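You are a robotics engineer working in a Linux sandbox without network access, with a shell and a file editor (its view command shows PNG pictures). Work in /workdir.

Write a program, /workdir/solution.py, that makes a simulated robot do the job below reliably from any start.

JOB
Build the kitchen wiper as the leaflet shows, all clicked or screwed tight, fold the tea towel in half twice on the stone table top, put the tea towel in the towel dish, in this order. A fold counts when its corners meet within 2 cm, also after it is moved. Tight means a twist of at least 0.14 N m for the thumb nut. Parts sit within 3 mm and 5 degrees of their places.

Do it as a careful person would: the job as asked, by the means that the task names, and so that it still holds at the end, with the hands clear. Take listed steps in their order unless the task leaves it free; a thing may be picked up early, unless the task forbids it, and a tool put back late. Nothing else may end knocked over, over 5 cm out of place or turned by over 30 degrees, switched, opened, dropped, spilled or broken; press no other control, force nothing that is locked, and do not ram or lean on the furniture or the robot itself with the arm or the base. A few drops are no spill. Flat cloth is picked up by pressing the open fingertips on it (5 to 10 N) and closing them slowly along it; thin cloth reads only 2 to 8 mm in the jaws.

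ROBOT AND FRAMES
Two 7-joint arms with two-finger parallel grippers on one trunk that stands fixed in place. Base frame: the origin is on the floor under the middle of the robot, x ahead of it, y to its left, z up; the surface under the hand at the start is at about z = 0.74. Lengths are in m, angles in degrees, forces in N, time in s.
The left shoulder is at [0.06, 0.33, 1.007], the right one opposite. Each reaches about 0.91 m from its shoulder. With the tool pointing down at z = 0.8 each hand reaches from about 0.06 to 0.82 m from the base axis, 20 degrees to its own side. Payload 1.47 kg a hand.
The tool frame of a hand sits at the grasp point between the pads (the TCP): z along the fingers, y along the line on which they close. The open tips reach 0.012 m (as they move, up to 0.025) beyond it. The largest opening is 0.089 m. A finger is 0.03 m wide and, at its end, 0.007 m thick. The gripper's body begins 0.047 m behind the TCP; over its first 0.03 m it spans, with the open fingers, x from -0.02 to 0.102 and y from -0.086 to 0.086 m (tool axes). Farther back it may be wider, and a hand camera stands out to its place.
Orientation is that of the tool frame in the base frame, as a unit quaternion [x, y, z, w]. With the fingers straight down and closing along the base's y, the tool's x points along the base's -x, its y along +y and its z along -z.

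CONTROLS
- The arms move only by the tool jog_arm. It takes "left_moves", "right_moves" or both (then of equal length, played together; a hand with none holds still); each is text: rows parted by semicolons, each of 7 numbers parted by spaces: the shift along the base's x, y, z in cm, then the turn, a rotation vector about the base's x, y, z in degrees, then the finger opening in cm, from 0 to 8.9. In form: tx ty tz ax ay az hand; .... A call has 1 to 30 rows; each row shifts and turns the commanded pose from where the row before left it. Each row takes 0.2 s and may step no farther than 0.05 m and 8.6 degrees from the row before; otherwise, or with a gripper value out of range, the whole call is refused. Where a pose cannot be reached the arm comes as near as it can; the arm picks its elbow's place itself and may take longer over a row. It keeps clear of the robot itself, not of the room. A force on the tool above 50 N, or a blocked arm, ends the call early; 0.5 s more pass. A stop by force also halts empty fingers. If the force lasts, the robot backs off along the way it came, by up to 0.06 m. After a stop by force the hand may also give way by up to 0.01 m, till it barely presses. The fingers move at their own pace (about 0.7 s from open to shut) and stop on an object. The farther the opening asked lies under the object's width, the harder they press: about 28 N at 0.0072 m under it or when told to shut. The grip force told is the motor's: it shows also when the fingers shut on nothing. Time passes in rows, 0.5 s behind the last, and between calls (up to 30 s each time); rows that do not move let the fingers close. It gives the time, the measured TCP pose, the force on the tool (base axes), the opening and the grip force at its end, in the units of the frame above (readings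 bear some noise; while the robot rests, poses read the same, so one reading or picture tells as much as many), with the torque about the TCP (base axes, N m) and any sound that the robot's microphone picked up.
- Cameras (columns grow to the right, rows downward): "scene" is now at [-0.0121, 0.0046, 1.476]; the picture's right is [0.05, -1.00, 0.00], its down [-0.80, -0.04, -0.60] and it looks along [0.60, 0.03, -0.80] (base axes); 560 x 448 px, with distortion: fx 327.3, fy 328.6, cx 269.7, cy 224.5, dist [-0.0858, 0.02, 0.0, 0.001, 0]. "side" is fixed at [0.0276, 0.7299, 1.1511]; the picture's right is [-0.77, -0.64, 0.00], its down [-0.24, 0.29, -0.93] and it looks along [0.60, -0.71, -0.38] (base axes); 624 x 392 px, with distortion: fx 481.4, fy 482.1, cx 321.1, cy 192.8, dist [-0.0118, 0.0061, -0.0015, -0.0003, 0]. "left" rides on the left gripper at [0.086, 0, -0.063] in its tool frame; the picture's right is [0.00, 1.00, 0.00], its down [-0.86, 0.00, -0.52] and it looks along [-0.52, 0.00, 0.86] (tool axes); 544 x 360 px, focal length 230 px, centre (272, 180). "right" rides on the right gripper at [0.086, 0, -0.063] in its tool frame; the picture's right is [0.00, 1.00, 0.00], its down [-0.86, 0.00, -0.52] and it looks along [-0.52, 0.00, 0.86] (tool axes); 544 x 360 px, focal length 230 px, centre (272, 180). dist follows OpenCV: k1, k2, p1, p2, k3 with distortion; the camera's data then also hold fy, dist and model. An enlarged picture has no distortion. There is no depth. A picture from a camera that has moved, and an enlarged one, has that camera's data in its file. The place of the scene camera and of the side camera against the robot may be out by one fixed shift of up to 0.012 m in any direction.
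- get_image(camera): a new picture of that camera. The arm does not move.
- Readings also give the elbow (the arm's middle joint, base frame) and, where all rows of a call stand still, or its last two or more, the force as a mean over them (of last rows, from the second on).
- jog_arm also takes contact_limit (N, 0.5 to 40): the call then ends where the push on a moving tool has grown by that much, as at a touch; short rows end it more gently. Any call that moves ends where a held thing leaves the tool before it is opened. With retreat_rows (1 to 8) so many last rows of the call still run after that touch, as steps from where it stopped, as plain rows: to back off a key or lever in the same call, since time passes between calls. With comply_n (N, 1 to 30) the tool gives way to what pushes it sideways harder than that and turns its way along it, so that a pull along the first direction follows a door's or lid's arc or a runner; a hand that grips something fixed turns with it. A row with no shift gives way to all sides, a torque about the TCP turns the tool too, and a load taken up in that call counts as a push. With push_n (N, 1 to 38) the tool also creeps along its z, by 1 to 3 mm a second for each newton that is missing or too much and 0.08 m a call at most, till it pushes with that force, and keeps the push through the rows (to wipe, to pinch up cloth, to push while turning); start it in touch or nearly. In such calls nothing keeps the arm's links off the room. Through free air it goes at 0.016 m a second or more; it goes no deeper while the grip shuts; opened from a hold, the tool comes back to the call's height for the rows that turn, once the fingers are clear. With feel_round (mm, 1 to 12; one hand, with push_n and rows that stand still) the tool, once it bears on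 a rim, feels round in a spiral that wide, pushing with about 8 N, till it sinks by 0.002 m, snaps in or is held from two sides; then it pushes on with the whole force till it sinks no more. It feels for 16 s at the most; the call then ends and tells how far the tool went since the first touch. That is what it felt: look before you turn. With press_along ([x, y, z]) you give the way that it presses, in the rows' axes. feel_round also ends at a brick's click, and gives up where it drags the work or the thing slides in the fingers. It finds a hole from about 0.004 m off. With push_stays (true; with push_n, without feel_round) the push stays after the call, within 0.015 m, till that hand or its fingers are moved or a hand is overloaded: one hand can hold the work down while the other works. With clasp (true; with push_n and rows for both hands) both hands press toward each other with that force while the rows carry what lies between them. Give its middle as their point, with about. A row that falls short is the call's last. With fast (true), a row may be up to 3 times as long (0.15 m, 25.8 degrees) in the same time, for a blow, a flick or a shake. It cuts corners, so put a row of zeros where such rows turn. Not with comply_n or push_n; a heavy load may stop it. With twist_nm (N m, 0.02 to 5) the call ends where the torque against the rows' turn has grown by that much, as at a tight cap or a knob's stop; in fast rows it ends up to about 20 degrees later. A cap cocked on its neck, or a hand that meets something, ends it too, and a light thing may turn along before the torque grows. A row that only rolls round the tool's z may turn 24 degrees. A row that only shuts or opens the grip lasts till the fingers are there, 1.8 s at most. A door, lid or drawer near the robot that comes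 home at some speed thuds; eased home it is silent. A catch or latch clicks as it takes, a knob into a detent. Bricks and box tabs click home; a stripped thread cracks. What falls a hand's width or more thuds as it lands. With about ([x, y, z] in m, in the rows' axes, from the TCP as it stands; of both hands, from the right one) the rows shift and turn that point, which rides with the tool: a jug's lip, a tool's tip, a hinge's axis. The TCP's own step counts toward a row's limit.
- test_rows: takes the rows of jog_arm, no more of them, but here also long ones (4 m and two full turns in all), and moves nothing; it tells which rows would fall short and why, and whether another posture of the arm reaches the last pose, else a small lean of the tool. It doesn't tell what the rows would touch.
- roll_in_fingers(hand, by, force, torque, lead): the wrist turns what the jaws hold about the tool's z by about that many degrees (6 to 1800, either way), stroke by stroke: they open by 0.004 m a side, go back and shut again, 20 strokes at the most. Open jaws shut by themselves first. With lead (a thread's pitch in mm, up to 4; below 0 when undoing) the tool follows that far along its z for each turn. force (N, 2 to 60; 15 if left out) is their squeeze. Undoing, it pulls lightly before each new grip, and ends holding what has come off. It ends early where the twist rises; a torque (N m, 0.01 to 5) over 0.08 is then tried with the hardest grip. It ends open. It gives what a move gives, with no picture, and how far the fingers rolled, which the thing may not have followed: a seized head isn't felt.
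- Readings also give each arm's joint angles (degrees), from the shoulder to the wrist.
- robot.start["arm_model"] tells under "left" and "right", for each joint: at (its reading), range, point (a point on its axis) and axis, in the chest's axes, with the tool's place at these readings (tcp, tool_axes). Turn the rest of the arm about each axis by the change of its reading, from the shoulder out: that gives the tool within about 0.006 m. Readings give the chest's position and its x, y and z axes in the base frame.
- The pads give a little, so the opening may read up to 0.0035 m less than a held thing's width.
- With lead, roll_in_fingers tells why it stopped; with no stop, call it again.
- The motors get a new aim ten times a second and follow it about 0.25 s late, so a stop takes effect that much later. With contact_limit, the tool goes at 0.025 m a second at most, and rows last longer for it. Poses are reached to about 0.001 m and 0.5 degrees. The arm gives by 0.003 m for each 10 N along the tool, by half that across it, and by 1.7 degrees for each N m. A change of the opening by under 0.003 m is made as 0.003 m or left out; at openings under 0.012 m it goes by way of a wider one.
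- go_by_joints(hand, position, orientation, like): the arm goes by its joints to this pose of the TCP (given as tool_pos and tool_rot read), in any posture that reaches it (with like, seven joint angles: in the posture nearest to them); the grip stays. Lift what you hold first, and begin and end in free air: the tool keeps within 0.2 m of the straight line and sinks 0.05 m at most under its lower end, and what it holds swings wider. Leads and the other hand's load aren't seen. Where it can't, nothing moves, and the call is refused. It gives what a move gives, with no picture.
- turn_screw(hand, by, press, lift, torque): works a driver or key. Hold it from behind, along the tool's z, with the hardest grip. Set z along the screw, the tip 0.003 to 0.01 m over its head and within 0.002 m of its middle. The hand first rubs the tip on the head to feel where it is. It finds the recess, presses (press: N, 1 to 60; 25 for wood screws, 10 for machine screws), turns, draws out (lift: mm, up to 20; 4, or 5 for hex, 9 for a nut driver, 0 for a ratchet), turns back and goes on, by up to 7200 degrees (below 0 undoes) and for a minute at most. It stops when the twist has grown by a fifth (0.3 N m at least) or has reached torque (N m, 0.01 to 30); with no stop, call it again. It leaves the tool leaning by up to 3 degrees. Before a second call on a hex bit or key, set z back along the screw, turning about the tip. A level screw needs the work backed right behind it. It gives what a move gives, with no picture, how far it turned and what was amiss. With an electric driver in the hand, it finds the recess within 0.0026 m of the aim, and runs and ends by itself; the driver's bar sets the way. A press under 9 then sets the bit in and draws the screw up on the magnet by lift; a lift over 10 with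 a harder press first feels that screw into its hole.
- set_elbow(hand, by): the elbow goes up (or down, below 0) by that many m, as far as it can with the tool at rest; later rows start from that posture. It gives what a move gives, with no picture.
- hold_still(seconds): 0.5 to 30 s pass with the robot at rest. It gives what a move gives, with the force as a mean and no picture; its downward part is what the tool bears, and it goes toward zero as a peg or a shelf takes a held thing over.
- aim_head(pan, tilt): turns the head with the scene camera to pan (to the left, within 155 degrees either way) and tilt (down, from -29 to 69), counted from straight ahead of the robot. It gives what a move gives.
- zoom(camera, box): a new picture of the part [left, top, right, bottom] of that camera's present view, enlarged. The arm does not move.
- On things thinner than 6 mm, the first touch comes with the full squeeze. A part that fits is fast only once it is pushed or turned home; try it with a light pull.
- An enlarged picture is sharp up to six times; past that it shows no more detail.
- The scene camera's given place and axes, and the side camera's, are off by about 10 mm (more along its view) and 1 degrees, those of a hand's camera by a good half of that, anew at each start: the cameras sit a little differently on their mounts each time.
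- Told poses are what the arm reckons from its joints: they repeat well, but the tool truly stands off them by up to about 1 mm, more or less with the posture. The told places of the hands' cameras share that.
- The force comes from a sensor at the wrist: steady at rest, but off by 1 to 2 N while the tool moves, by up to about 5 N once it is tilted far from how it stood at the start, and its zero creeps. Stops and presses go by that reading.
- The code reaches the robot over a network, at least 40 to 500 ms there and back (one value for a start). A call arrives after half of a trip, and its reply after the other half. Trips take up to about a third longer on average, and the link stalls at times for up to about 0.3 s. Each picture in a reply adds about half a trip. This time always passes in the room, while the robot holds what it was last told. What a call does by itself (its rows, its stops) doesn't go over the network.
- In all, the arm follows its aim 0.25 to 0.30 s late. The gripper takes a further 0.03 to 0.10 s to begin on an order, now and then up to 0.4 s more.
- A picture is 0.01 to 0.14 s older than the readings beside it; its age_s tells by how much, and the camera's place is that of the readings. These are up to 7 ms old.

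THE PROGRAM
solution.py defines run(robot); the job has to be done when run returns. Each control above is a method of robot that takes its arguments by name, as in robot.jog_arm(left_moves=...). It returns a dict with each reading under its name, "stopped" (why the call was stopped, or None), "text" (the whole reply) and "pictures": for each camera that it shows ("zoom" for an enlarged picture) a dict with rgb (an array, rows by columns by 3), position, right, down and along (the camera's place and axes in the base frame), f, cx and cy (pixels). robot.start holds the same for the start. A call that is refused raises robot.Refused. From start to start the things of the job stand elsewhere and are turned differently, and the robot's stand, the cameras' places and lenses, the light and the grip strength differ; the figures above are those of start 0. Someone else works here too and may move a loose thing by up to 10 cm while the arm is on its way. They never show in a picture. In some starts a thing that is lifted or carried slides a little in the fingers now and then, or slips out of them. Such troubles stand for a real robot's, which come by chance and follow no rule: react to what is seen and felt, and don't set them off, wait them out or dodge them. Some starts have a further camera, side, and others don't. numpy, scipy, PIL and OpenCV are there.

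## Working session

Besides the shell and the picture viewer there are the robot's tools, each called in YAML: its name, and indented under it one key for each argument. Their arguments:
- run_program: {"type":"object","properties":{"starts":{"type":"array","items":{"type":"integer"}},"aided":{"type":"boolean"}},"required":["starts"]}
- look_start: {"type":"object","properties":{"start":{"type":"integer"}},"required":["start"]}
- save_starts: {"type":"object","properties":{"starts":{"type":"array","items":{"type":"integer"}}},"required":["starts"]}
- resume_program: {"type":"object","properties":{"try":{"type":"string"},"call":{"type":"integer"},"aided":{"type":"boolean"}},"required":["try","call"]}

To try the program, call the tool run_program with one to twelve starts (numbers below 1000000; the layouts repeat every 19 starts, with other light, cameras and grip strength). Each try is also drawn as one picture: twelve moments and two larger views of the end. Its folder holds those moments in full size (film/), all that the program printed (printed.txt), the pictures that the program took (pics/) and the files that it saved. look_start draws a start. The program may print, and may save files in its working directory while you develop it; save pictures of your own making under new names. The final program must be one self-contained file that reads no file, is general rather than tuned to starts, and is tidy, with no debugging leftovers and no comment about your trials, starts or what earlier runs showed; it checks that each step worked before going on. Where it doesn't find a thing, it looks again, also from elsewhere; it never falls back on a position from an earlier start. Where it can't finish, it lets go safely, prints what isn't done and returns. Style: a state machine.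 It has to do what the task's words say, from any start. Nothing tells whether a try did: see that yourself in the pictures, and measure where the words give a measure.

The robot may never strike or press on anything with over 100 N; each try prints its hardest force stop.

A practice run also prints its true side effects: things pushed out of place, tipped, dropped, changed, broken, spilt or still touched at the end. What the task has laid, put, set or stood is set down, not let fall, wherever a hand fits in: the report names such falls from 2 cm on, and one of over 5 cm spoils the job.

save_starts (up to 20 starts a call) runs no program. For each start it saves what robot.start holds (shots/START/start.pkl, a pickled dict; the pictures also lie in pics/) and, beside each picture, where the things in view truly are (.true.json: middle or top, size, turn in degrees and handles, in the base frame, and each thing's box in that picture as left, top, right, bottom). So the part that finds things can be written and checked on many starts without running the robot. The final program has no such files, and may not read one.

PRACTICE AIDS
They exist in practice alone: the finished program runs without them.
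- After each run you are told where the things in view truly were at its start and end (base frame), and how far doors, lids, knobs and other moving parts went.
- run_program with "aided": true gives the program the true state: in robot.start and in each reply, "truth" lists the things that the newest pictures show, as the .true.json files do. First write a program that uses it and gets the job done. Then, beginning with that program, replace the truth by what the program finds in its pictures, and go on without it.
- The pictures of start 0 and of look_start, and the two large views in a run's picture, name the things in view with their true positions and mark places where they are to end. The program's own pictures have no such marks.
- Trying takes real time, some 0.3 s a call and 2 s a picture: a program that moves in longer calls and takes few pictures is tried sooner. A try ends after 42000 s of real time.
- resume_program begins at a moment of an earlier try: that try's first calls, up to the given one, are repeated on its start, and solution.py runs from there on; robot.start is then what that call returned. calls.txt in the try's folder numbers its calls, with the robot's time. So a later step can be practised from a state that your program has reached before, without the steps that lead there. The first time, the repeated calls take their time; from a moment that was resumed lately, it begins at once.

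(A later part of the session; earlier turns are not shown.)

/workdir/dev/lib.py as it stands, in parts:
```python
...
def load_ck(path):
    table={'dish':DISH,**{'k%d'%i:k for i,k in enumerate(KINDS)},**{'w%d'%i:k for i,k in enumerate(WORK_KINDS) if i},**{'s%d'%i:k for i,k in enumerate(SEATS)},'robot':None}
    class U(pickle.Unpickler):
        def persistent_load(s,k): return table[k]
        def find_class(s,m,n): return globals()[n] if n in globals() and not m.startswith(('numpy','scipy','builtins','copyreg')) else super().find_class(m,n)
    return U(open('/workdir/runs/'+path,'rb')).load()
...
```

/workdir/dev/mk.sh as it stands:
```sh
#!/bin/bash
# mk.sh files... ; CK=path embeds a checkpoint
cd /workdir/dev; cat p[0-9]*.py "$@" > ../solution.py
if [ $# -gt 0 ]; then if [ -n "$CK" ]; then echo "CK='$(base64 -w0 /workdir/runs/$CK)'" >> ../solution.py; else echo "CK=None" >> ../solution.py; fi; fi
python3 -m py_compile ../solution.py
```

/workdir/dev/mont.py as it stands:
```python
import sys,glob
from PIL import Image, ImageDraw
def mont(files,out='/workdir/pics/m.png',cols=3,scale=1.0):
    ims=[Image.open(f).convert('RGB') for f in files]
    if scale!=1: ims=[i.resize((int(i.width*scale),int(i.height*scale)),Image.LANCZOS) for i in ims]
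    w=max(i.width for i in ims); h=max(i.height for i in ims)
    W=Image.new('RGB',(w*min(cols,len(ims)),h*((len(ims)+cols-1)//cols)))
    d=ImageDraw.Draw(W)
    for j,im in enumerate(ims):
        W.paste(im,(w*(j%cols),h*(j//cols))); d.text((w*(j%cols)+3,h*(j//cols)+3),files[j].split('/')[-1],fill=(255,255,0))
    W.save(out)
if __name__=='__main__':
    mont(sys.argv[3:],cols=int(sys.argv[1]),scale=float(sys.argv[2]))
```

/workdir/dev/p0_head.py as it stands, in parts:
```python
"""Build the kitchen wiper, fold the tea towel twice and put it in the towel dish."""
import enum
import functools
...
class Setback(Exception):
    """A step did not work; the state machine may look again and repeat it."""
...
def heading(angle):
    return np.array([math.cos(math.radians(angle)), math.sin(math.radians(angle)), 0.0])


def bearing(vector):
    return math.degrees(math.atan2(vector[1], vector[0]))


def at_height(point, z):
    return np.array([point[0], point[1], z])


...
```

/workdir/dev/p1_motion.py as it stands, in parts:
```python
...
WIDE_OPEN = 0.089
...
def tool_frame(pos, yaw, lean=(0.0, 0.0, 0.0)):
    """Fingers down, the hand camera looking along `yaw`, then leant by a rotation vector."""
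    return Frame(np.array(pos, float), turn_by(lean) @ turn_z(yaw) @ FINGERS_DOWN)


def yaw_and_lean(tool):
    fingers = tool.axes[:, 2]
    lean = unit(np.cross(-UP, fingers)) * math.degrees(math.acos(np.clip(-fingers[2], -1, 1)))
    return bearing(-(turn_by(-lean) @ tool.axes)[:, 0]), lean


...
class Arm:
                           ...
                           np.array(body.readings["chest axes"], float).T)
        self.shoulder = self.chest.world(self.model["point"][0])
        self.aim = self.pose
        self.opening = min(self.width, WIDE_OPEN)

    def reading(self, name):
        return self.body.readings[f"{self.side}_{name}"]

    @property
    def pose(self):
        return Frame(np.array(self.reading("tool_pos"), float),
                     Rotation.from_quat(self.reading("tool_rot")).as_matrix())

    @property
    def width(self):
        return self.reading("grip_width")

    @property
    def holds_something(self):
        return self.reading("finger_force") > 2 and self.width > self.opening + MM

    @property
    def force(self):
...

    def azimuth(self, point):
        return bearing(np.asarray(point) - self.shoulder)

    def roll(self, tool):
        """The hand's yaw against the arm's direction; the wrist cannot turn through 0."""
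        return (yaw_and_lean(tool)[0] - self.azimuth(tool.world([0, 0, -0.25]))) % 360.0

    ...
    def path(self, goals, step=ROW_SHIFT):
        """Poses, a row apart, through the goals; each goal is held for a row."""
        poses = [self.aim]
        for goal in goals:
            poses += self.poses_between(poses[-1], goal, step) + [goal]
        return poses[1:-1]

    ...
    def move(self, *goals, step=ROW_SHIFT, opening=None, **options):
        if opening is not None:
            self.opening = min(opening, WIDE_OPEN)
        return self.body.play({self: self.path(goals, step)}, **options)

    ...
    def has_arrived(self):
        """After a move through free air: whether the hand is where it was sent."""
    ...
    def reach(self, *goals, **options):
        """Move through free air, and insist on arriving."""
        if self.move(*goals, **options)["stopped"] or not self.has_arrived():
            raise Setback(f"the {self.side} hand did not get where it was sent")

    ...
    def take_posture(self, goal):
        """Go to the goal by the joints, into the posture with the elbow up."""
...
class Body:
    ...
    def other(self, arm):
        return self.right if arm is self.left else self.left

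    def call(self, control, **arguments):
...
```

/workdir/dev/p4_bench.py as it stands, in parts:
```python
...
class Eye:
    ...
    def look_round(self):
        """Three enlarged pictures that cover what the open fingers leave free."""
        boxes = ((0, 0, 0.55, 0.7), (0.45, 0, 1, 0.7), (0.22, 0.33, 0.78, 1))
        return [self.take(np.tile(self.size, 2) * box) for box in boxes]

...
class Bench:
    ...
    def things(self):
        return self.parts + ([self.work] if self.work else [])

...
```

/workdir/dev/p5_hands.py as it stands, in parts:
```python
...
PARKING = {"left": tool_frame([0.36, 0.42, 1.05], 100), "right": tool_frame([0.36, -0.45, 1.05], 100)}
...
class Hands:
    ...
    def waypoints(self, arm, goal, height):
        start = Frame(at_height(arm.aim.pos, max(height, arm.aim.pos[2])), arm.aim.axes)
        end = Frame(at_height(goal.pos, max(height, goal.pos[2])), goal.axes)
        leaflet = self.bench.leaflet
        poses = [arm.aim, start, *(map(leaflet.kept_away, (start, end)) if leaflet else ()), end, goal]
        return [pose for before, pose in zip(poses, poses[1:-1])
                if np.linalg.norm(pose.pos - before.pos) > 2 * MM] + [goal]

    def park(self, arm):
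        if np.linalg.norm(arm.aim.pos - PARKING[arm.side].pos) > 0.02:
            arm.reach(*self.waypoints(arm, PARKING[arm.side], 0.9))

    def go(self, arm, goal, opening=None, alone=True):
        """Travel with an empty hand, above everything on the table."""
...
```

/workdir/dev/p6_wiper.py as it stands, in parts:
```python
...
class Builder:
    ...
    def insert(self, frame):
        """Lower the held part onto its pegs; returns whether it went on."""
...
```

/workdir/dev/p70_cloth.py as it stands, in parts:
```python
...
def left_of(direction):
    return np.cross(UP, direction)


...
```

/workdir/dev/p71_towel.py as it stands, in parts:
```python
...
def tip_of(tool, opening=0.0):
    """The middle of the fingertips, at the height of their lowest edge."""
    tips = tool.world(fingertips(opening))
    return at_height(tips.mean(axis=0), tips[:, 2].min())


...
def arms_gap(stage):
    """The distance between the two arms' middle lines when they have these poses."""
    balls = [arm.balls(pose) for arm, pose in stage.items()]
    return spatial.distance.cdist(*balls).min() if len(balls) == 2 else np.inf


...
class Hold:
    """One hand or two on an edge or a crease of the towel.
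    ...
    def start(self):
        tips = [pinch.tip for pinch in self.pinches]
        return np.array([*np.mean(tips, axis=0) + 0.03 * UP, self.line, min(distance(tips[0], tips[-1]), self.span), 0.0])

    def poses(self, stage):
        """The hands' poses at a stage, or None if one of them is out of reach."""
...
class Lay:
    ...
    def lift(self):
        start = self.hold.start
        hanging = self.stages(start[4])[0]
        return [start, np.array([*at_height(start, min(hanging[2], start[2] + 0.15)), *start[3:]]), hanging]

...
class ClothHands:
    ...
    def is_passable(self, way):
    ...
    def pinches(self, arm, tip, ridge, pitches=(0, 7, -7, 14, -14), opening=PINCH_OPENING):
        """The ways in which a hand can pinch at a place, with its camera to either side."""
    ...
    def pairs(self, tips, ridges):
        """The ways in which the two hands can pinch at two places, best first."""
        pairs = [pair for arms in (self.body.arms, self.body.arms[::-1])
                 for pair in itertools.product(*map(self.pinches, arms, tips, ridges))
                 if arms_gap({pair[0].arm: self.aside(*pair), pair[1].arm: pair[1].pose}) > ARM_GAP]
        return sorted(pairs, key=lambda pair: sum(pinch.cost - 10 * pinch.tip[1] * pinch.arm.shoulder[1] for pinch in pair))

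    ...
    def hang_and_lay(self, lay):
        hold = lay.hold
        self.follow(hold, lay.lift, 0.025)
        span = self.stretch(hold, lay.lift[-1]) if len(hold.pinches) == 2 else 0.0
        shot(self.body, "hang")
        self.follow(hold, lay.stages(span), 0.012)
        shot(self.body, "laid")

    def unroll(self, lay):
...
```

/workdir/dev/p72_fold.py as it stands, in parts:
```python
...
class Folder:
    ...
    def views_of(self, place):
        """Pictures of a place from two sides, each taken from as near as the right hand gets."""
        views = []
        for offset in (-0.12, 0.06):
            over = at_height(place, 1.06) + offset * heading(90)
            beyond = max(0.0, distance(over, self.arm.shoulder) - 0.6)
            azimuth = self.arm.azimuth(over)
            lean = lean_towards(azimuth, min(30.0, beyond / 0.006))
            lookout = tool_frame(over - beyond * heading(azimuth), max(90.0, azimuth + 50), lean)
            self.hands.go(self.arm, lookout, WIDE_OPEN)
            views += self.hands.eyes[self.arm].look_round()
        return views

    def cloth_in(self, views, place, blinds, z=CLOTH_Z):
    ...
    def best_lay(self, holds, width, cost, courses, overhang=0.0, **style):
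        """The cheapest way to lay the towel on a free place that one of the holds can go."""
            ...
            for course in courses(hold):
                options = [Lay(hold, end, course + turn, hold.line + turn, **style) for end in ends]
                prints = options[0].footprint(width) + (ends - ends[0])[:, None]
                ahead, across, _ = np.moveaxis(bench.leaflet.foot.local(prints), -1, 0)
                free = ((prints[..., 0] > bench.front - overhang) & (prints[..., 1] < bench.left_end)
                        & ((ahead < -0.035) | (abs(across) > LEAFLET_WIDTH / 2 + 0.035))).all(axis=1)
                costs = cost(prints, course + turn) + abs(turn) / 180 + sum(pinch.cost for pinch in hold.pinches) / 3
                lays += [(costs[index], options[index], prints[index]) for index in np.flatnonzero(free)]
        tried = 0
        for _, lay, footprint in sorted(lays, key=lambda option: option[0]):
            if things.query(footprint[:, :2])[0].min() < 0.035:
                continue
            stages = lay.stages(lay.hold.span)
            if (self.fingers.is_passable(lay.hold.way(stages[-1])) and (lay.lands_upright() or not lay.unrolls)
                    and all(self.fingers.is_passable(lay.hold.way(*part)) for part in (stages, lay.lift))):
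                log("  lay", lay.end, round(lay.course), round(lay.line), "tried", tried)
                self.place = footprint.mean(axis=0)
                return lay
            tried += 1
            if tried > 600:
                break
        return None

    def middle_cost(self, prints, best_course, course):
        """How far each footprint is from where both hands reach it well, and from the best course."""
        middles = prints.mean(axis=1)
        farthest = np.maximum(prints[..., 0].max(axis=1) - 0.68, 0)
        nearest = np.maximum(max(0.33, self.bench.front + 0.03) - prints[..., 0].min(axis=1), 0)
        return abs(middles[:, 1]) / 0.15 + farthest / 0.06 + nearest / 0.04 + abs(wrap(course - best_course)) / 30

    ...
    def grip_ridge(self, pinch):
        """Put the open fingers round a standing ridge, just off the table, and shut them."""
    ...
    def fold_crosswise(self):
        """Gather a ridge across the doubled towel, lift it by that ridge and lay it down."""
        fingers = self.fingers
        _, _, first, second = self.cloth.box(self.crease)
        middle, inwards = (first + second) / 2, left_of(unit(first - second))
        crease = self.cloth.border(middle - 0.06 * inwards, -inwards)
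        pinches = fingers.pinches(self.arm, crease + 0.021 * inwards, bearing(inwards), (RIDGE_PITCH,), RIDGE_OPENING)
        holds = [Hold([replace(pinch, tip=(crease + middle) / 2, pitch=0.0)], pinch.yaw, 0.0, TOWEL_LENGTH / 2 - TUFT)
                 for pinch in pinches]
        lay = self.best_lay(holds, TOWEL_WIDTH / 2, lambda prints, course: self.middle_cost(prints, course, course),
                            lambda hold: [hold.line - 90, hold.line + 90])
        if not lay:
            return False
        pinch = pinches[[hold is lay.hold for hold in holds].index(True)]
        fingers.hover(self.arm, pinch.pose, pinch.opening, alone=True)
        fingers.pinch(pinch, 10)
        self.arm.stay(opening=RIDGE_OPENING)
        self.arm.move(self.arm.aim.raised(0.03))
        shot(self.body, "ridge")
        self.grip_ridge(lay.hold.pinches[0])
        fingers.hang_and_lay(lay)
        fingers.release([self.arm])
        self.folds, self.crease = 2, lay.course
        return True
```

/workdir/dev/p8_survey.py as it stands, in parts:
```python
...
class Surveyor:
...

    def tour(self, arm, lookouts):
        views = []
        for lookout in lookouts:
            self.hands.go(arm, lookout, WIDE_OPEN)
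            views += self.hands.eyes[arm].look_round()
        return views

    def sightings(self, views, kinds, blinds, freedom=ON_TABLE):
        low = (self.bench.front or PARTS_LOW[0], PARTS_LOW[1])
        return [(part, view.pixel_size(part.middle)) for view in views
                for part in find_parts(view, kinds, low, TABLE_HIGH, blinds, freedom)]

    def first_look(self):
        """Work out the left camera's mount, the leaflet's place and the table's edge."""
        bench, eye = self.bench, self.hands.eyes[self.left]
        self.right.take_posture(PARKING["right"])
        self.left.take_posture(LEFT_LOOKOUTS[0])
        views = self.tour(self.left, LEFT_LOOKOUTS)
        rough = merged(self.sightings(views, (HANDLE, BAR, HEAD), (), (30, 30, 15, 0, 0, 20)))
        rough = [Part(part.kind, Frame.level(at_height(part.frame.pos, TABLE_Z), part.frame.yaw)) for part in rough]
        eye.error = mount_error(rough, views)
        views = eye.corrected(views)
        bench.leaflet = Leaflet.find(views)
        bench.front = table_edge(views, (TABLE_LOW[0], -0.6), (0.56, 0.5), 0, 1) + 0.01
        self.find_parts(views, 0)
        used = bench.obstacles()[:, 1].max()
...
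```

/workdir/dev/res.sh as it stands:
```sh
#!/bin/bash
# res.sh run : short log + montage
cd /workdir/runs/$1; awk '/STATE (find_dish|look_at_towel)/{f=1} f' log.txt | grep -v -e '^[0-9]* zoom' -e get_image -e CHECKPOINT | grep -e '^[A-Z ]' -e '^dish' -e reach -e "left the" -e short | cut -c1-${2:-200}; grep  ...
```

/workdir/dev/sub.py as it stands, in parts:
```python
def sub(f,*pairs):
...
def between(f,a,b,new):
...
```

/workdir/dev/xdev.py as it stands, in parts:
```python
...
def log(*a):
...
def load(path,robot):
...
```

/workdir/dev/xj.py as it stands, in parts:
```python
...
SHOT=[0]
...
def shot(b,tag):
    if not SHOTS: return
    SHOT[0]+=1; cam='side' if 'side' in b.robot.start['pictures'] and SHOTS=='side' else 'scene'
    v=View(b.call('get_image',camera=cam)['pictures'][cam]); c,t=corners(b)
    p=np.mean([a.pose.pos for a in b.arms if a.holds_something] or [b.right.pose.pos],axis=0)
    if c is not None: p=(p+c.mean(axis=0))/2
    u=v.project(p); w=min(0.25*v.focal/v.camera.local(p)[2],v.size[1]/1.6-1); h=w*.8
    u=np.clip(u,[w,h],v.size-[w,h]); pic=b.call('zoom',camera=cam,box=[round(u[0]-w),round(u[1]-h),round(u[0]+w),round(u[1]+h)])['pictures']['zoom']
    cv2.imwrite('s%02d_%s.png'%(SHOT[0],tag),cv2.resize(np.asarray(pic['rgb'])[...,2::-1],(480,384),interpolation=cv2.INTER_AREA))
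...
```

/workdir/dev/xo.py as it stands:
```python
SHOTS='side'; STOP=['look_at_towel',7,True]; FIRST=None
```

```bash
cd /workdir/dev && cat lib.py sub.py; cat t_lay.py | head -30; python3 - <<'E'
import json,glob
for f in sorted(glob.glob('/workdir/shots/*/pics/000_scene.true.json'))[:40:4]:
    d=json.load(open(f)); d=d if isinstance(d,list) else d.get('things',d)
    for t in d:
        if t['name']=='tea towel': print(f.split('/')[3],{k:v for k,v in t.items() if k not in('own_corners','box','name')})
E
```

```text
import glob,os,pickle,json,sys
_d=os.path.dirname(os.path.abspath(__file__))
for _f in sorted(glob.glob(_d+'/p[0-9]*.py')):
    exec(compile(open(_f).read(),_f,'exec'))
np.set_printoptions(precision=4,suppress=True,linewidth=170)
from PIL import Image
def overlay(view,items,scale=2):
    im=cv2.resize(np.clip(view.colour*140,0,255).astype(np.uint8),None,fx=scale,fy=scale,interpolation=cv2.INTER_CUBIC)
    for shape,frame,*bl in items:
        for p in view.outline(shape,frame,*bl)[3]:
            cv2.circle(im,tuple(np.round(((p+0.5)*scale-0.5)*8).astype(int).tolist()),6,(0,255,0),-1,cv2.LINE_AA,3)
    return im
def sheet(ims,cols=3,out='/workdir/pics/m.png',scale=1):
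    if scale!=1: ims=[cv2.resize(i,None,fx=scale,fy=scale,interpolation=cv2.INTER_AREA) for i in ims]
    h=max(i.shape[0] for i in ims); w=max(i.shape[1] for i in ims)
    W=np.zeros((h*((len(ims)+cols-1)//cols),w*min(cols,len(ims)),3),np.uint8)
    for j,i in enumerate(ims): W[h*(j//cols):h*(j//cols)+i.shape[0],w*(j%cols):w*(j%cols)+i.shape[1]]=i
    Image.fromarray(W).save(out)
def load_pic(path):
    p=json.load(open(path[:-4]+'.json')); p['rgb']=np.array(Image.open(path).convert('RGB')); return p
def true_things(s):
    th={}
    for f in sorted(glob.glob(f'/workdir/shots/{s%19}/pics/*.true.json')):
        for t in json.load(open(f))['things']: th[(t['name'],tuple(t.get('centre',t.get('top'))))]=t
    return list(th.values())
def true_frame(t):
    f=Frame.level(at_height(t['centre'],0.74),t['yaw'])
    o={'rubber strip':4,'wiper handle':-93.75}.get(t['name'],0)
    return Frame(f.world([0,o*MM,0]),f.axes)
log=print
def load_ck(path):
    table={'dish':DISH,**{'k%d'%i:k for i,k in enumerate(KINDS)},**{'w%d'%i:k for i,k in enumerate(WORK_KINDS) if i},**{'s%d'%i:k for i,k in enumerate(SEATS)},'robot':None}
    class U(pickle.Unpickler):
        def persistent_load(s,k): return table[k]
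        def find_class(s,m,n): return globals()[n] if n in globals() and not m.startswith(('numpy','scipy','builtins','copyreg')) else super().find_class(m,n)
    return U(open('/workdir/runs/'+path,'rb')).load()
def draw(*a): pass
COUNT=[0]
def shot(*a): pass
def seen(*a): pass
def sub(f,*pairs):
    s=open(f).read()
    for a,b in pairs:
        assert a in s,(f,a)
        s=s.replace(a,b)
    open(f,'w').write(s)
def between(f,a,b,new):
    s=open(f).read(); i=s.index(a); j=s.index(b,i) if b else len(s)
    open(f,'w').write(s[:i]+new+s[j:])
from lib import *
for s in range(19):
    T=true_things(s); g=lambda n:[t for t in T if n in t['name']][0]
    t=g('tea towel'); c=np.array(t['own_corners']); d=g('dish')
    ck=sorted(glob.glob(f'/workdir/runs/02[1-5]_start{s}/ck*.pkl'))
    o=''
    for f in ck[::-1]:
        try:
            j=load_ck(f[len('/workdir/runs/'):]); b=j.bench; o='front %.3f leaf %s %.0f'%(b.front,b.leaflet.foot.pos[:2].round(3),b.leaflet.foot.yaw); break
        except Exception as e: o=str(e)[:40]
    print(s,o,'dish',d['top'][:2],round(wrap(d['yaw']+90,180)),'c3',c[3,:2],'%.2f'%distance(c[3],(0.06,0.33)),'c2',c[2,:2],'%.2f'%distance(c[2],(0.06,-0.33)),t.get('size'))
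0 {'centre': [0.564, -0.167, 0.753], 'corners': [[0.672, -0.218, 0.741], [0.543, -0.051, 0.752], [0.486, -0.074, 0.742], [0.617, -0.323, 0.741]], 'top_z': 0.786, 'lies_open': 0.36}
12 {'centre': [0.583, -0.149, 0.756], 'corners': [[0.685, -0.12, 0.741], [0.572, -0.029, 0.749], [0.502, -0.085, 0.751], [0.632, -0.312, 0.755]], 'top_z': 0.799, 'lies_open': 0.37}
16 {'centre': [0.545, -0.135, 0.755], 'corners': [[0.675, -0.168, 0.741], [0.508, -0.031, 0.747], [0.449, -0.081, 0.747], [0.599, -0.298, 0.741]], 'top_z': 0.789, 'lies_open': 0.41}
3 {'centre': [0.55, -0.116, 0.755], 'corners': [[0.652, -0.085, 0.741], [0.49, -0.002, 0.754], [0.476, -0.156, 0.754], [0.603, -0.264, 0.741]], 'top_z': 0.799, 'lies_open': 0.37}
7 {'centre': [0.595, -0.285, 0.755], 'corners': [[0.725, -0.318, 0.741], [0.558, -0.181, 0.747], [0.499, -0.231, 0.747], [0.649, -0.448, 0.741]], 'top_z': 0.789, 'lies_open': 0.41}
```

```bash
cd /workdir/dev && cat > t_ff.py <<'E'
from lib import *
import time
j=load_ck('051_start6/ck0608.pkl'); f=j.folder; fi=f.fingers
print(j.bench.front,j.bench.leaflet.foot.pos)
def why(mid,ang,inset=0.024,off=0.0):
    d=heading(ang); tips=[at_height(mid,CLOTH_Z)+s*(TOWEL_LENGTH/2-inset)*d+off*left_of(d) for s in(-1,1)]
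    return fi.pairs(tips,[ang,ang])
for ang in (-30,-15,-7,0,7,15,30):
    print('ang',ang)
    for x in (0.56,0.53,0.50,0.47):
        print('  x',x,[len(why((x,y),ang)) for y in (0.15,0.1,0.05,0,-0.05,-0.1,-0.15,-0.2)])
E
python3 t_ff.py
```

```text
0.244 [0.7111 0.2609 0.74  ]
ang -30
  x 0.56 [0, 0, 2, 2, 2, 2, 2, 2]
  x 0.53 [1, 2, 2, 2, 2, 2, 2, 2]
  x 0.5 [2, 2, 2, 2, 2, 2, 2, 4]
  x 0.47 [2, 2, 2, 2, 2, 2, 4, 4]
ang -15
  x 0.56 [0, 0, 0, 4, 4, 4, 4, 2]
  x 0.53 [0, 0, 1, 4, 4, 4, 4, 2]
  x 0.5 [2, 2, 4, 4, 4, 4, 4, 2]
  x 0.47 [2, 2, 4, 4, 4, 4, 4, 2]
ang -7
  x 0.56 [0, 0, 0, 2, 4, 2, 0, 0]
  x 0.53 [0, 0, 0, 4, 4, 2, 2, 0]
  x 0.5 [2, 4, 4, 6, 8, 8, 2, 2]
  x 0.47 [4, 6, 4, 6, 8, 8, 6, 2]
ang 0
  x 0.56 [0, 0, 0, 0, 4, 0, 0, 0]
  x 0.53 [0, 0, 0, 4, 6, 4, 0, 0]
  x 0.5 [0, 4, 4, 8, 6, 6, 2, 0]
  x 0.47 [6, 6, 8, 8, 8, 6, 6, 2]
ang 7
  x 0.56 [0, 0, 0, 0, 2, 0, 0, 0]
  x 0.53 [0, 0, 0, 0, 4, 4, 0, 0]
  x 0.5 [0, 8, 6, 4, 4, 4, 2, 0]
  x 0.47 [6, 8, 8, 6, 6, 6, 4, 0]
ang 15
  x 0.56 [0, 0, 0, 0, 1, 2, 0, 0]
  x 0.53 [2, 0, 0, 2, 1, 2, 0, 0]
  x 0.5 [4, 4, 4, 4, 4, 2, 2, 0]
  x 0.47 [4, 4, 4, 4, 4, 2, 2, 2]
ang 30
  x 0.56 [0, 0, 0, 0, 0, 1, 0, 0]
  x 0.53 [1, 1, 1, 1, 1, 2, 2, 0]
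  x 0.5 [2, 2, 2, 2, 2, 2, 2, 2]
  x 0.47 [4, 2, 2, 2, 2, 2, 2, 2]
```

```bash
cd /workdir/dev && cat > t_ff.py <<'E'
from lib import *
import time
j=load_ck('051_start6/ck0608.pkl'); f=j.folder; fi=f.fingers
def why(mid,ang,inset=0.024,off=0.0):
    d=heading(ang); tips=[at_height(mid,CLOTH_Z)+s*(TOWEL_LENGTH/2-inset)*d+off*left_of(d) for s in(-1,1)]
    pairs=fi.pairs(tips,[ang,ang])
    holds=[Hold(list(pair), bearing(tips[1] - tips[0]), TOWEL_LENGTH - 0.048, (TOWEL_WIDTH - PINCH_OPENING) / 2) for pair in pairs]
    for h in holds:
        print([(p.arm.side,p.tip[:2].round(2),round(p.yaw),p.pitch,round(p.arm.roll(p.pose))) for p in h.pinches])
        for turn in (-90,-60,-30,0,30,60,90):
            l=Lay(h,np.array([0.38,0,0.747]),180,h.line+turn)
            way=list(h.way(*l.lift))
            print('   ',turn,fi.is_passable(way),[round(arms_gap(s)*1000) if s else None for s in way])
    t=time.time(); lay = f.best_lay(holds, TOWEL_LENGTH, lambda prints, course: f.middle_cost(prints, 180, course),lambda hold: [hold.line - 90, hold.line + 90], tilt=45); print(lay is not None,time.time()-t)
why((0.534,-0.115),-7)
E
python3 t_ff.py
```

```text
[('left', array([ 0.38, -0.1 ]), 173, 0, 226), ('right', array([ 0.69, -0.13]), 173, 0, 156)]
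    -90 False [147, 140, 134, 193, 246, 250, 250, 250, 250]
    -60 False [147, 140, 134, 196, 250, 250, 250]
    -30 False [147, 140, 134, 206, 250]
    0 False [147, 140, 134, 152, 171]
    30 False [147, 140, 134, 92, 59]
    60 False [147, 140, 134, 81, 33, 33, 25]
    90 False [147, 140, 134, 78, 22, 37, 29, 32, 18]
[('left', array([ 0.38, -0.1 ]), -7, 0, 46), ('right', array([ 0.69, -0.13]), 173, 0, 156)]
    -90 False [147, 140, 134, None, None, None, 310, 310, 310]
    -60 False [147, 140, 134, None, None, None, 310]
    -30 False [147, 140, 134, None, None]
    0 False [147, 140, 134, 152, 171]
    30 False [147, 140, 134, 92, 59]
    60 False [147, 140, 134, 81, 33, 33, 25]
    90 False [147, 140, 134, 78, 22, 37, 29, 32, 18]
False 5.362603425979614
```

```bash
cd /workdir/dev && echo "SHOTS='side'; STOP=['stow_towel',0,True]; FIRST=None" > xo.py && CK=051_start6/ck0742.pkl ./mk.sh xdev.py xj.py xo.py
```

```text
(no output)
```

resume_program:
  try: "051_start6"
  call: 742
  aided: true

```text
start 6: the program ran to its end; ended at 1173 s after 8 calls; force stops 0; side effects: none; picture: runs/052_start6/film.png
truly, at the start (base frame, m): wiper head middle [0.381, 0.098, 0.757], turned 94.0 degrees; rubber strip middle [0.311, 0.15, 0.746], turned -90.0 degrees; clamp bar middle [0.536, 0.048, 0.744], turned 89.0 degrees; wiper handle middle [0.462, 0.379, 0.754], turned -92.0 degrees; black button middle [0.578, 0.269, 0.745], turned -177.0 degrees; black button middle [0.315, 0.471, 0.745], turned 37.0 degrees; black button middle [0.312, 0.308, 0.745], turned 93.0 degrees; black button middle [0.659, 0.348, 0.745], turned -73.0 degrees; thumb nut middle [0.661, 0.491, 0.746], turned 47.0 degrees; thumb nut middle [0.298, 0.386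, 0.746], turned -62.0 degrees; grip pad middle [0.251, 0.221, 0.745], turned -22.0 degrees; grip pad middle [0.521, 0.232, 0.745], turned 87.0 degrees; hanging eyelet middle [0.622, 0.299, 0.749], turned 33.0 degrees; tea towel middle [0.495, -0.135, 0.755], its own corners [[0.447, -0.034, 0.741], [0.415, -0.105, 0.741], [0.559, -0.286, 0.741], [0.616, -0.106, 0.741]], 41% lying open; stone table top top [0.59, 0.0, 0.74], turned -90.0 degrees; towel dish top [0.483, -0.445, 0.744], turned -84.0 degrees
truly, at the end (base frame, m): wiper head middle [0.377, 0.402, 0.757], turned 179.0 degrees; rubber strip middle [0.377, 0.398, 0.753], turned -1.0 degrees; clamp bar middle [0.377, 0.402, 0.755], turned 179.0 degrees; wiper handle middle [0.378, 0.495, 0.755], turned 0.0 degrees; black button middle [0.445, 0.4, 0.765], turned -128.0 degrees; black button middle [0.485, 0.399, 0.765], turned 45.0 degrees; black button middle [0.309, 0.403, 0.765], turned 159.0 degrees; black button middle [0.269, 0.404, 0.765], turned -45.0 degrees; thumb nut middle [0.401, 0.401, 0.77], turned 77.0 degrees; thumb nut middle [0.353, 0.402, 0.77], turned -17.0 degrees; grip pad middle [0.379, 0.539, 0.769], turned 68.0 degrees; grip pad middle [0.378, 0.503, 0.769], turned 156.0 degrees; hanging eyelet middle [0.379, 0.587, 0.756], turned 102.0 degrees; tea towel middle [0.43, 0.0, 0.742], its own corners [[0.485, 0.179, 0.745], [0.484, 0.179, 0.743], [0.493, -0.174, 0.742], [0.492, -0.176, 0.744]], 53% lying open; stone table top top [0.59, 0.0, 0.74], turned -90.0 degrees; towel dish top [0.483, -0.445, 0.744], turned -84.0 degrees
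the right hand did not get where it was sent
DONE
```

```bash
cd /workdir/dev && ./res.sh 052_start6 200 3 1
```

```text
STATE look_at_towel 12 
748 t1172.7 jog_ r 6  [ 0.4175 -0.075   1.0598] y91.6 l0.5 F [ 0.  -0.3  0.7] Tz 0.02 g 0.0888 0.1 right hand out of reach, approached as far as the arm can: row 2 (row 2: joint 1, 6 at its end (1 is 
SETBACK the right hand did not get where it was sent
742 
the right hand did not get where it was sent
DONE
```

View /workdir/pics/m.png

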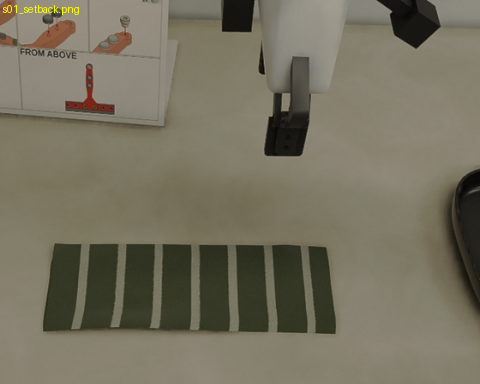

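```bash
cd /workdir/dev && cut -c1-520 ../runs/052_start6/log.txt | head -12; tail -14 ../runs/051_start6/log.txt | cut -c1-260; python3 - <<'E'
from lib import *
j=load_ck('051_start6/ck0742.pkl')
for a in j.body.arms: print(a.side,a.reading('joint angles'),a.reading('elbow'),a.pose.pos); print(a.model['range'].tolist())
for c in (539,562,608,657,703):
    j=load_ck('051_start6/ck0%d.pkl'%c); print(c,[a.reading('joint angles') for a in j.body.arms])
E
```

```text
CHECKPOINT 742 look_at_towel
STATE look_at_towel 12 
743 t1167.9 jog_ l 13  [0.3598 0.42   1.0498] y100.0 l0.2 F [-0.1 -0.2 -0.8] Tz 0.0 g 0.0143 0.1 
744 t1170.9 jog_ r 11  [ 0.4194 -0.1186  1.0599] y90.3 l0.5 F [ 0.1 -0.1  0.5] Tz 0.01 g 0.0888 0.1 
745 zoom right [0, 0, 299, 252]
746 zoom right [245, 0, 544, 252]
747 zoom right [120, 119, 424, 360]
748 t1172.7 jog_ r 6  [ 0.4175 -0.075   1.0598] y91.6 l0.5 F [ 0.  -0.3  0.7] Tz 0.02 g 0.0888 0.1 right hand out of reach, approached as far as the arm can: row 2 (row 2: joint 1, 6 at its end (1 is at the shoulder); short by 0.046 m and 2.0 degrees)
SETBACK the right hand did not get where it was sent
749 get_image scene None
750 zoom scene [193, 109, 378, 257]
735 get_image scene None
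736 zoom scene [190, 114, 352, 243]
737 t1160.0 jog_ l 23  [0.3569 0.1572 0.7686] y91.6 l45.0 F [ 1.6  1.9 -1.4] Tz -0.38 g 0.0024 28.5 
737 t1160.0 jog_ r 23  [ 0.3662 -0.1568  0.7699] y91.8 l45.1 F [-0.1  0.8  0.5] Tz 0.09 g 0.0024 27.8 
738 get_image scene None
739 zoom scene [191, 156, 352, 285]
740 t1161.6 jog_ l 1  [0.3569 0.1573 0.7685] y91.5 l44.9 F [ 1.5  2.9 -1.5] Tz -0.38 g 0.0143 0.0 
740 t1161.6 jog_ r 1  [ 0.3668 -0.1569  0.7694] y91.9 l45.1 F [ 0.1 -0.1  0.6] Tz 0.08 g 0.0143 0.2 
741 t1163.1 jog_ l 4  [0.3319 0.156  0.7933] y91.5 l44.9 F [ 1.2  3.5 -1.2] Tz -0.44 g 0.0143 0.0 
741 t1163.1 jog_ r 4  [ 0.3418 -0.1573  0.7945] y91.8 l45.0 F [0.2 0.1 0.5] Tz 0.07 g 0.0143 0.0 
742 t1164.6 jog_ l 4  [0.3319 0.1566 0.8234] y91.5 l44.9 F [ 0.9  3.3 -1.2] Tz -0.42 g 0.0143 0.0 
742 t1164.6 jog_ r 4  [ 0.3416 -0.1579  0.8244] y91.9 l45.4 F [-0.1 -0.1  0.4] Tz 0.07 g 0.0143 0.2 
CHECKPOINT 742 look_at_towel
STATE look_at_towel 12 
left [7.4, -22.9, 35.7, 169.4, -100.8, 18.0, 52.3] [-0.018, 0.3091, 1.2929] [0.3319 0.1566 0.8234]
[[-175.0, 175.0], [-116.0, 118.0], [-175.0, 175.0], [-3.0, 181.0], [-175.0, 175.0], [-95.0, 178.0], [-175.0, 175.0]]
right [109.4, 11.3, -36.2, 172.5, 67.6, -39.8, 95.7] [0.056, -0.2261, 1.286] [ 0.3416 -0.1579  0.8244]
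[[-175.0, 175.0], [-116.0, 118.0], [-175.0, 175.0], [-3.0, 181.0], [-175.0, 175.0], [-95.0, 178.0], [-175.0, 175.0]]
539 [[26.5, 60.0, 6.2, 52.1, -5.6, 67.8, -63.4], [3.2, 35.8, 7.6, 95.2, -6.1, 49.1, 108.5]]
562 [[22.5, 52.3, 10.5, 70.5, -11.4, 42.7, 5.1], [-9.1, 39.6, 20.8, 91.3, -16.5, 52.0, 8.7]]
608 [[25.2, 13.6, 19.1, 130.8, -7.6, 36.7, 6.0], [22.8, 64.6, 5.0, 43.5, -4.8, 72.1, 61.4]]
657 [[29.4, 61.4, 0.2, 49.1, -0.2, 69.6, -66.7], [12.2, 35.0, -3.6, 95.7, 2.6, 49.0, 103.5]]
703 [[42.5, 33.3, 20.4, 101.0, -15.1, 47.7, 10.1], [13.8, 36.8, -7.3, 93.3, 5.8, 50.4, -3.8]]
```

```bash
cd /workdir/dev && python3 - <<'E'
from sub import *
sub('p1_motion.py',('''    def azimuth(self, point):''','''    @property
    def is_contorted(self):
        """Whether the joints have drifted away from the plain posture with the elbow up."""
        _, _, upper_arm, _, forearm, wrist, _ = self.reading("joint angles")
        return max(abs(upper_arm), abs(forearm)) > 50 or wrist < 5

    def azimuth(self, point):'''))
sub('p5_hands.py',('''        if np.linalg.norm(arm.aim.pos - PARKING[arm.side].pos) > 0.02:
            arm.reach(*self.waypoints(arm, PARKING[arm.side], 0.9))
''','''        parking = PARKING[arm.side]
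        if np.linalg.norm(arm.aim.pos - parking.pos) > 0.02:
            if arm.move(*self.waypoints(arm, parking, 0.9))["stopped"] or arm.pose.pos[2] < 0.88:
                raise Setback(f"the {arm.side} hand did not get away from the table")
            if arm.is_contorted or not arm.has_arrived():
                arm.take_posture(parking)

    def tour(self, arm, lookouts):
        """Pictures of the table from each of these poses."""
        if arm.is_contorted:
            self.park(self.body.other(arm))
            self.park(arm)
        views = []
        for lookout in lookouts:
            self.go(arm, lookout, WIDE_OPEN)
            views += self.eyes[arm].look_round()
        return views
'''))
between('p8_survey.py','    def tour(self','    def sightings','')
s=open('p8_survey.py').read().replace('self.tour(','self.hands.tour('); open('p8_survey.py','w').write(s)
sub('p72_fold.py',('''        views = []
        for offset''','''        lookouts = []
        for offset'''),('''            lookout = tool_frame(over - beyond * heading(azimuth), max(90.0, azimuth + 50), lean)
            self.hands.go(self.arm, lookout, WIDE_OPEN)
            views += self.hands.eyes[self.arm].look_round()
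        return views
''','''            lookouts.append(tool_frame(over - beyond * heading(azimuth), max(90.0, azimuth + 50), lean))
        return self.hands.tour(self.arm, lookouts)
'''),
('''        return abs(middles[:, 1]) / 0.15 + farthest''','''        return np.hypot(middles[:, 0] - 0.52, middles[:, 1]) / 0.15 + farthest'''),
('''        tried = 0
        for _, lay, footprint in sorted(lays, key=lambda option: option[0]):
            if things.query(footprint[:, :2])[0].min() < 0.035:
                continue
''','''        tries = collections.Counter()
        for _, lay, footprint in sorted(lays, key=lambda option: option[0]):
            family = (id(lay.hold), lay.course, lay.line)
            if tries[family] > 25 or things.query(footprint[:, :2])[0].min() < 0.035:
                continue
'''),('''"tried", tried)''','''"tried", tries.total())'''),('''            tried += 1
            if tried > 600:
                break
''','''            tries[family] += 1
            if sum(tries.values()) > 800:
                break
'''))
sub('p0_head.py',('import enum','import collections\nimport enum'))
sub('p71_towel.py',('''        return [start, np.array([*at_height(start, min(hanging[2], start[2] + 0.15)), *start[3:]]), hanging]''',
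'''        risen = start + 0.2 * (hanging - start)
        risen[2] = min(hanging[2], start[2] + 0.15)
        return [start, risen, hanging]'''))
E
python3 -c "
import sys; print(sys.version)"; python3 t_ff.py | tail -1; CK=051_start6/ck0742.pkl ./mk.sh xdev.py xj.py xo.py
```

```text
3.13.15 (main, Aug  5 2026, 12:25:43) [GCC 15.3.0]
True 1.1139459609985352
```

resume_program:
  try: "051_start6"
  call: 742
  aided: true

```text
start 6: the program ran to its end; ended at 1232 s after 45 calls; force stops 0; side effects: none; picture: runs/053_start6/film.png
truly, at the start (base frame, m): wiper head middle [0.381, 0.098, 0.757], turned 94.0 degrees; rubber strip middle [0.311, 0.15, 0.746], turned -90.0 degrees; clamp bar middle [0.536, 0.048, 0.744], turned 89.0 degrees; wiper handle middle [0.462, 0.379, 0.754], turned -92.0 degrees; black button middle [0.578, 0.269, 0.745], turned -177.0 degrees; black button middle [0.315, 0.471, 0.745], turned 37.0 degrees; black button middle [0.312, 0.308, 0.745], turned 93.0 degrees; black button middle [0.659, 0.348, 0.745], turned -73.0 degrees; thumb nut middle [0.661, 0.491, 0.746], turned 47.0 degrees; thumb nut middle [0.298, 0.386, 0.746], turned -62.0 degrees; grip pad middle [0.251, 0.221, 0.745], turned -22.0 degrees; grip pad middle [0.521, 0.232, 0.745], turned 87.0 degrees; hanging eyelet middle [0.622, 0.299, 0.749], turned 33.0 degrees; tea towel middle [0.495, -0.135, 0.755], its own corners [[0.447, -0.034, 0.741], [0.415, -0.105, 0.741], [0.559, -0.286, 0.741], [0.616, -0.106, 0.741]], 41% lying open; stone table top top [0.59, 0.0, 0.74], turned -90.0 degrees; towel dish top [0.483, -0.445, 0.744], turned -84.0 degrees
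truly, at the end (base frame, m): wiper head middle [0.377, 0.402, 0.757], turned 179.0 degrees; rubber strip middle [0.377, 0.398, 0.753], turned -1.0 degrees; clamp bar middle [0.377, 0.402, 0.755], turned 179.0 degrees; wiper handle middle [0.378, 0.495, 0.755], turned 0.0 degrees; black button middle [0.445, 0.4, 0.765], turned -128.0 degrees; black button middle [0.485, 0.399, 0.765], turned 45.0 degrees; black button middle [0.309, 0.403, 0.765], turned 159.0 degrees; black button middle [0.269, 0.404, 0.765], turned -45.0 degrees; thumb nut middle [0.401, 0.401, 0.77], turned 77.0 degrees; thumb nut middle [0.353, 0.402, 0.77], turned -17.0 degrees; grip pad middle [0.379, 0.539, 0.769], turned 68.0 degrees; grip pad middle [0.378, 0.503, 0.769], turned 156.0 degrees; hanging eyelet middle [0.379, 0.587, 0.756], turned 102.0 degrees; tea towel middle [0.516, -0.01, 0.744], its own corners [[0.581, -0.075, 0.742], [0.569, -0.098, 0.741], [0.574, -0.1, 0.746], [0.573, -0.099, 0.748]], 26% lying open; stone table top top [0.59, 0.0, 0.74], turned -90.0 degrees; towel dish top [0.483, -0.445, 0.744], turned -84.0 degrees
DONE
```

```bash
cd /workdir/dev && ./res.sh 053_start6 200 3 1
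```

```text
STATE look_at_towel 12 
RESULT seen [0.427 0.001] open 0.50/0.53 merits [0.96, 0.9, 0.93, 0.92] edges 2 true [2, 3, 353, 355, 353, 355] top 9
  size [355.5276 125.4846 355.8956 126.4592]
STATE fold_crosswise 12 
  lay [0.514 0.06  0.747] 92 182 tried 0
  hover 0.002
  uneven -0.39 [1.1228 1.3343 0.7556]
STATE look_at_towel 12 
RESULT seen [ 0.516 -0.012] open 0.25/0.26 merits [0.91, 0.8, 0.97] edges 0 true [26, 2, 7, 26, 26, 8] top 21
  size [126.2229 160.8049 131.046  181.1191]
STATE stow_towel 12 
742 779 
DONE
```

View /workdir/pics/m.png

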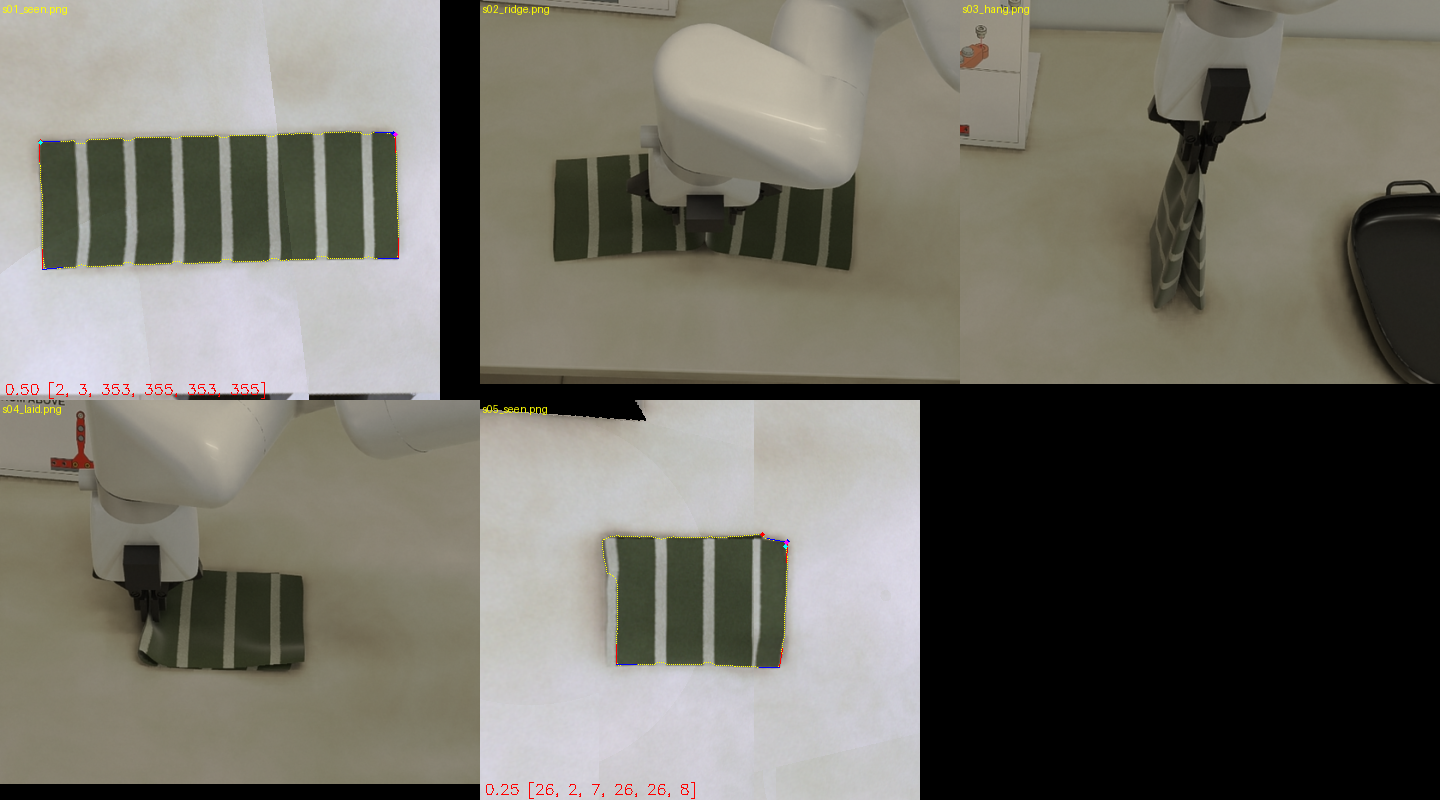

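```bash
cd /workdir/dev && python3 - <<'E'
from sub import *
sub('xj.py',('''    p=np.mean([a.pose.pos''','''    if c is not None: log('CORNERS',tag,((c-[0,0,0.74])*1000).round().astype(int).tolist(),'tip',(tip_of(b.right.pose)*1000-[0,0,740]).round(),b.right.width)
    p=np.mean([a.pose.pos'''))
E
cat >> xj.py <<'E'
def views(b,tag):
    """pictures of the held towel from the other hand"""
    L=b.left; tip=tip_of(b.right.pose); y=yaw_and_lean(b.right.pose)[0]
    SHOT[0]+=1; pic=b.call('get_image',camera='right')['pictures']['right']
    cv2.imwrite('s%02d_%s.png'%(SHOT[0],tag),cv2.resize(np.asarray(pic['rgb'])[...,2::-1],(544,360),interpolation=cv2.INTER_AREA))
E
python3 - <<'E'
import sys; sys.path.insert(0,'/workdir/dev')
from sub import *
import os; os.chdir('/workdir/dev')
sub('p72_fold.py',('''        shot(self.body, "ridge")
        self.grip_ridge(lay.hold.pinches[0])
''','''        shot(self.body, "ridge"); views(self.body,'ridge')
        self.grip_ridge(lay.hold.pinches[0])
        shot(self.body, "gripped"); views(self.body,'gripped')
'''))
sub('p71_towel.py',('''        shot(self.body, "hang")
''','''        shot(self.body, "hang"); views(self.body,'hang')
'''),('''        shot(self.body, "laid")
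''','''        shot(self.body, "laid"); views(self.body,'laid')
'''))
E
CK=051_start6/ck0742.pkl ./mk.sh xdev.py xj.py xo.py
```

```text
(no output)
```

resume_program:
  try: "051_start6"
  call: 742
  aided: true

```text
start 6: the program ran to its end; ended at 1229 s after 51 calls; force stops 0; side effects: none; picture: runs/054_start6/film.png
truly, at the start (base frame, m): wiper head middle [0.381, 0.098, 0.757], turned 94.0 degrees; rubber strip middle [0.311, 0.15, 0.746], turned -90.0 degrees; clamp bar middle [0.536, 0.048, 0.744], turned 89.0 degrees; wiper handle middle [0.462, 0.379, 0.754], turned -92.0 degrees; black button middle [0.578, 0.269, 0.745], turned -177.0 degrees; black button middle [0.315, 0.471, 0.745], turned 37.0 degrees; black button middle [0.312, 0.308, 0.745], turned 93.0 degrees; black button middle [0.659, 0.348, 0.745], turned -73.0 degrees; thumb nut middle [0.661, 0.491, 0.746], turned 47.0 degrees; thumb nut middle [0.298, 0.386, 0.746], turned -62.0 degrees; grip pad middle [0.251, 0.221, 0.745], turned -22.0 degrees; grip pad middle [0.521, 0.232, 0.745], turned 87.0 degrees; hanging eyelet middle [0.622, 0.299, 0.749], turned 33.0 degrees; tea towel middle [0.495, -0.135, 0.755], its own corners [[0.447, -0.034, 0.741], [0.415, -0.105, 0.741], [0.559, -0.286, 0.741], [0.616, -0.106, 0.741]], 41% lying open; stone table top top [0.59, 0.0, 0.74], turned -90.0 degrees; towel dish top [0.483, -0.445, 0.744], turned -84.0 degrees
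truly, at the end (base frame, m): wiper head middle [0.377, 0.402, 0.757], turned 179.0 degrees; rubber strip middle [0.377, 0.398, 0.753], turned -1.0 degrees; clamp bar middle [0.377, 0.402, 0.755], turned 179.0 degrees; wiper handle middle [0.378, 0.495, 0.755], turned 0.0 degrees; black button middle [0.445, 0.4, 0.765], turned -128.0 degrees; black button middle [0.485, 0.399, 0.765], turned 45.0 degrees; black button middle [0.309, 0.403, 0.765], turned 159.0 degrees; black button middle [0.269, 0.404, 0.765], turned -45.0 degrees; thumb nut middle [0.401, 0.401, 0.77], turned 77.0 degrees; thumb nut middle [0.353, 0.402, 0.77], turned -17.0 degrees; grip pad middle [0.379, 0.539, 0.769], turned 68.0 degrees; grip pad middle [0.378, 0.503, 0.769], turned 156.0 degrees; hanging eyelet middle [0.379, 0.587, 0.756], turned 102.0 degrees; tea towel middle [0.515, -0.009, 0.744], its own corners [[0.576, -0.08, 0.742], [0.567, -0.099, 0.741], [0.57, -0.1, 0.745], [0.569, -0.1, 0.747]], 27% lying open; stone table top top [0.59, 0.0, 0.74], turned -90.0 degrees; towel dish top [0.483, -0.445, 0.744], turned -84.0 degrees
DONE
```

```bash
cd /workdir/dev && ./res.sh 054_start6 200 4 0.9
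```

```text
STATE look_at_towel 12 
RESULT seen [0.427 0.001] open 0.50/0.53 merits [0.96, 0.9, 0.93, 0.92] edges 2 true [2, 3, 353, 355, 353, 355] top 9
  size [355.5276 125.4846 355.8956 126.4592]
STATE fold_crosswise 12 
  lay [0.514 0.06  0.747] 92 182 tried 0
  hover 0.002
  uneven -0.05 [0.7786 0.9384 0.581 ]
CORNERS ridge [[465, 171, 4], [464, 171, 3], [454, -172, 2], [453, -174, 4]] tip [387.   1.  37.] 0.0497
CORNERS gripped [[469, 163, 4], [469, 164, 3], [468, -162, 2], [466, -164, 4]] tip [428.   1.   4.] 0.0041
CORNERS hang [[574, -117, 11], [563, -126, 5], [566, -133, 7], [566, -138, 10]] tip [ 519. -135.  173.] 0.0041
CORNERS laid [[576, -80, 2], [567, -100, 1], [570, -101, 5], [569, -102, 7]] tip [517.  62.  11.] 0.0043
STATE look_at_towel 12 
RESULT seen [ 0.513 -0.013] open 0.24/0.27 merits [0.95, 0.93, 0.97] edges 0 true [21, 2, 5, 22, 21, 6] top 21
  size [125.911  166.6206 130.4268 170.1823]
STATE stow_towel 12 
742 785 
DONE
```

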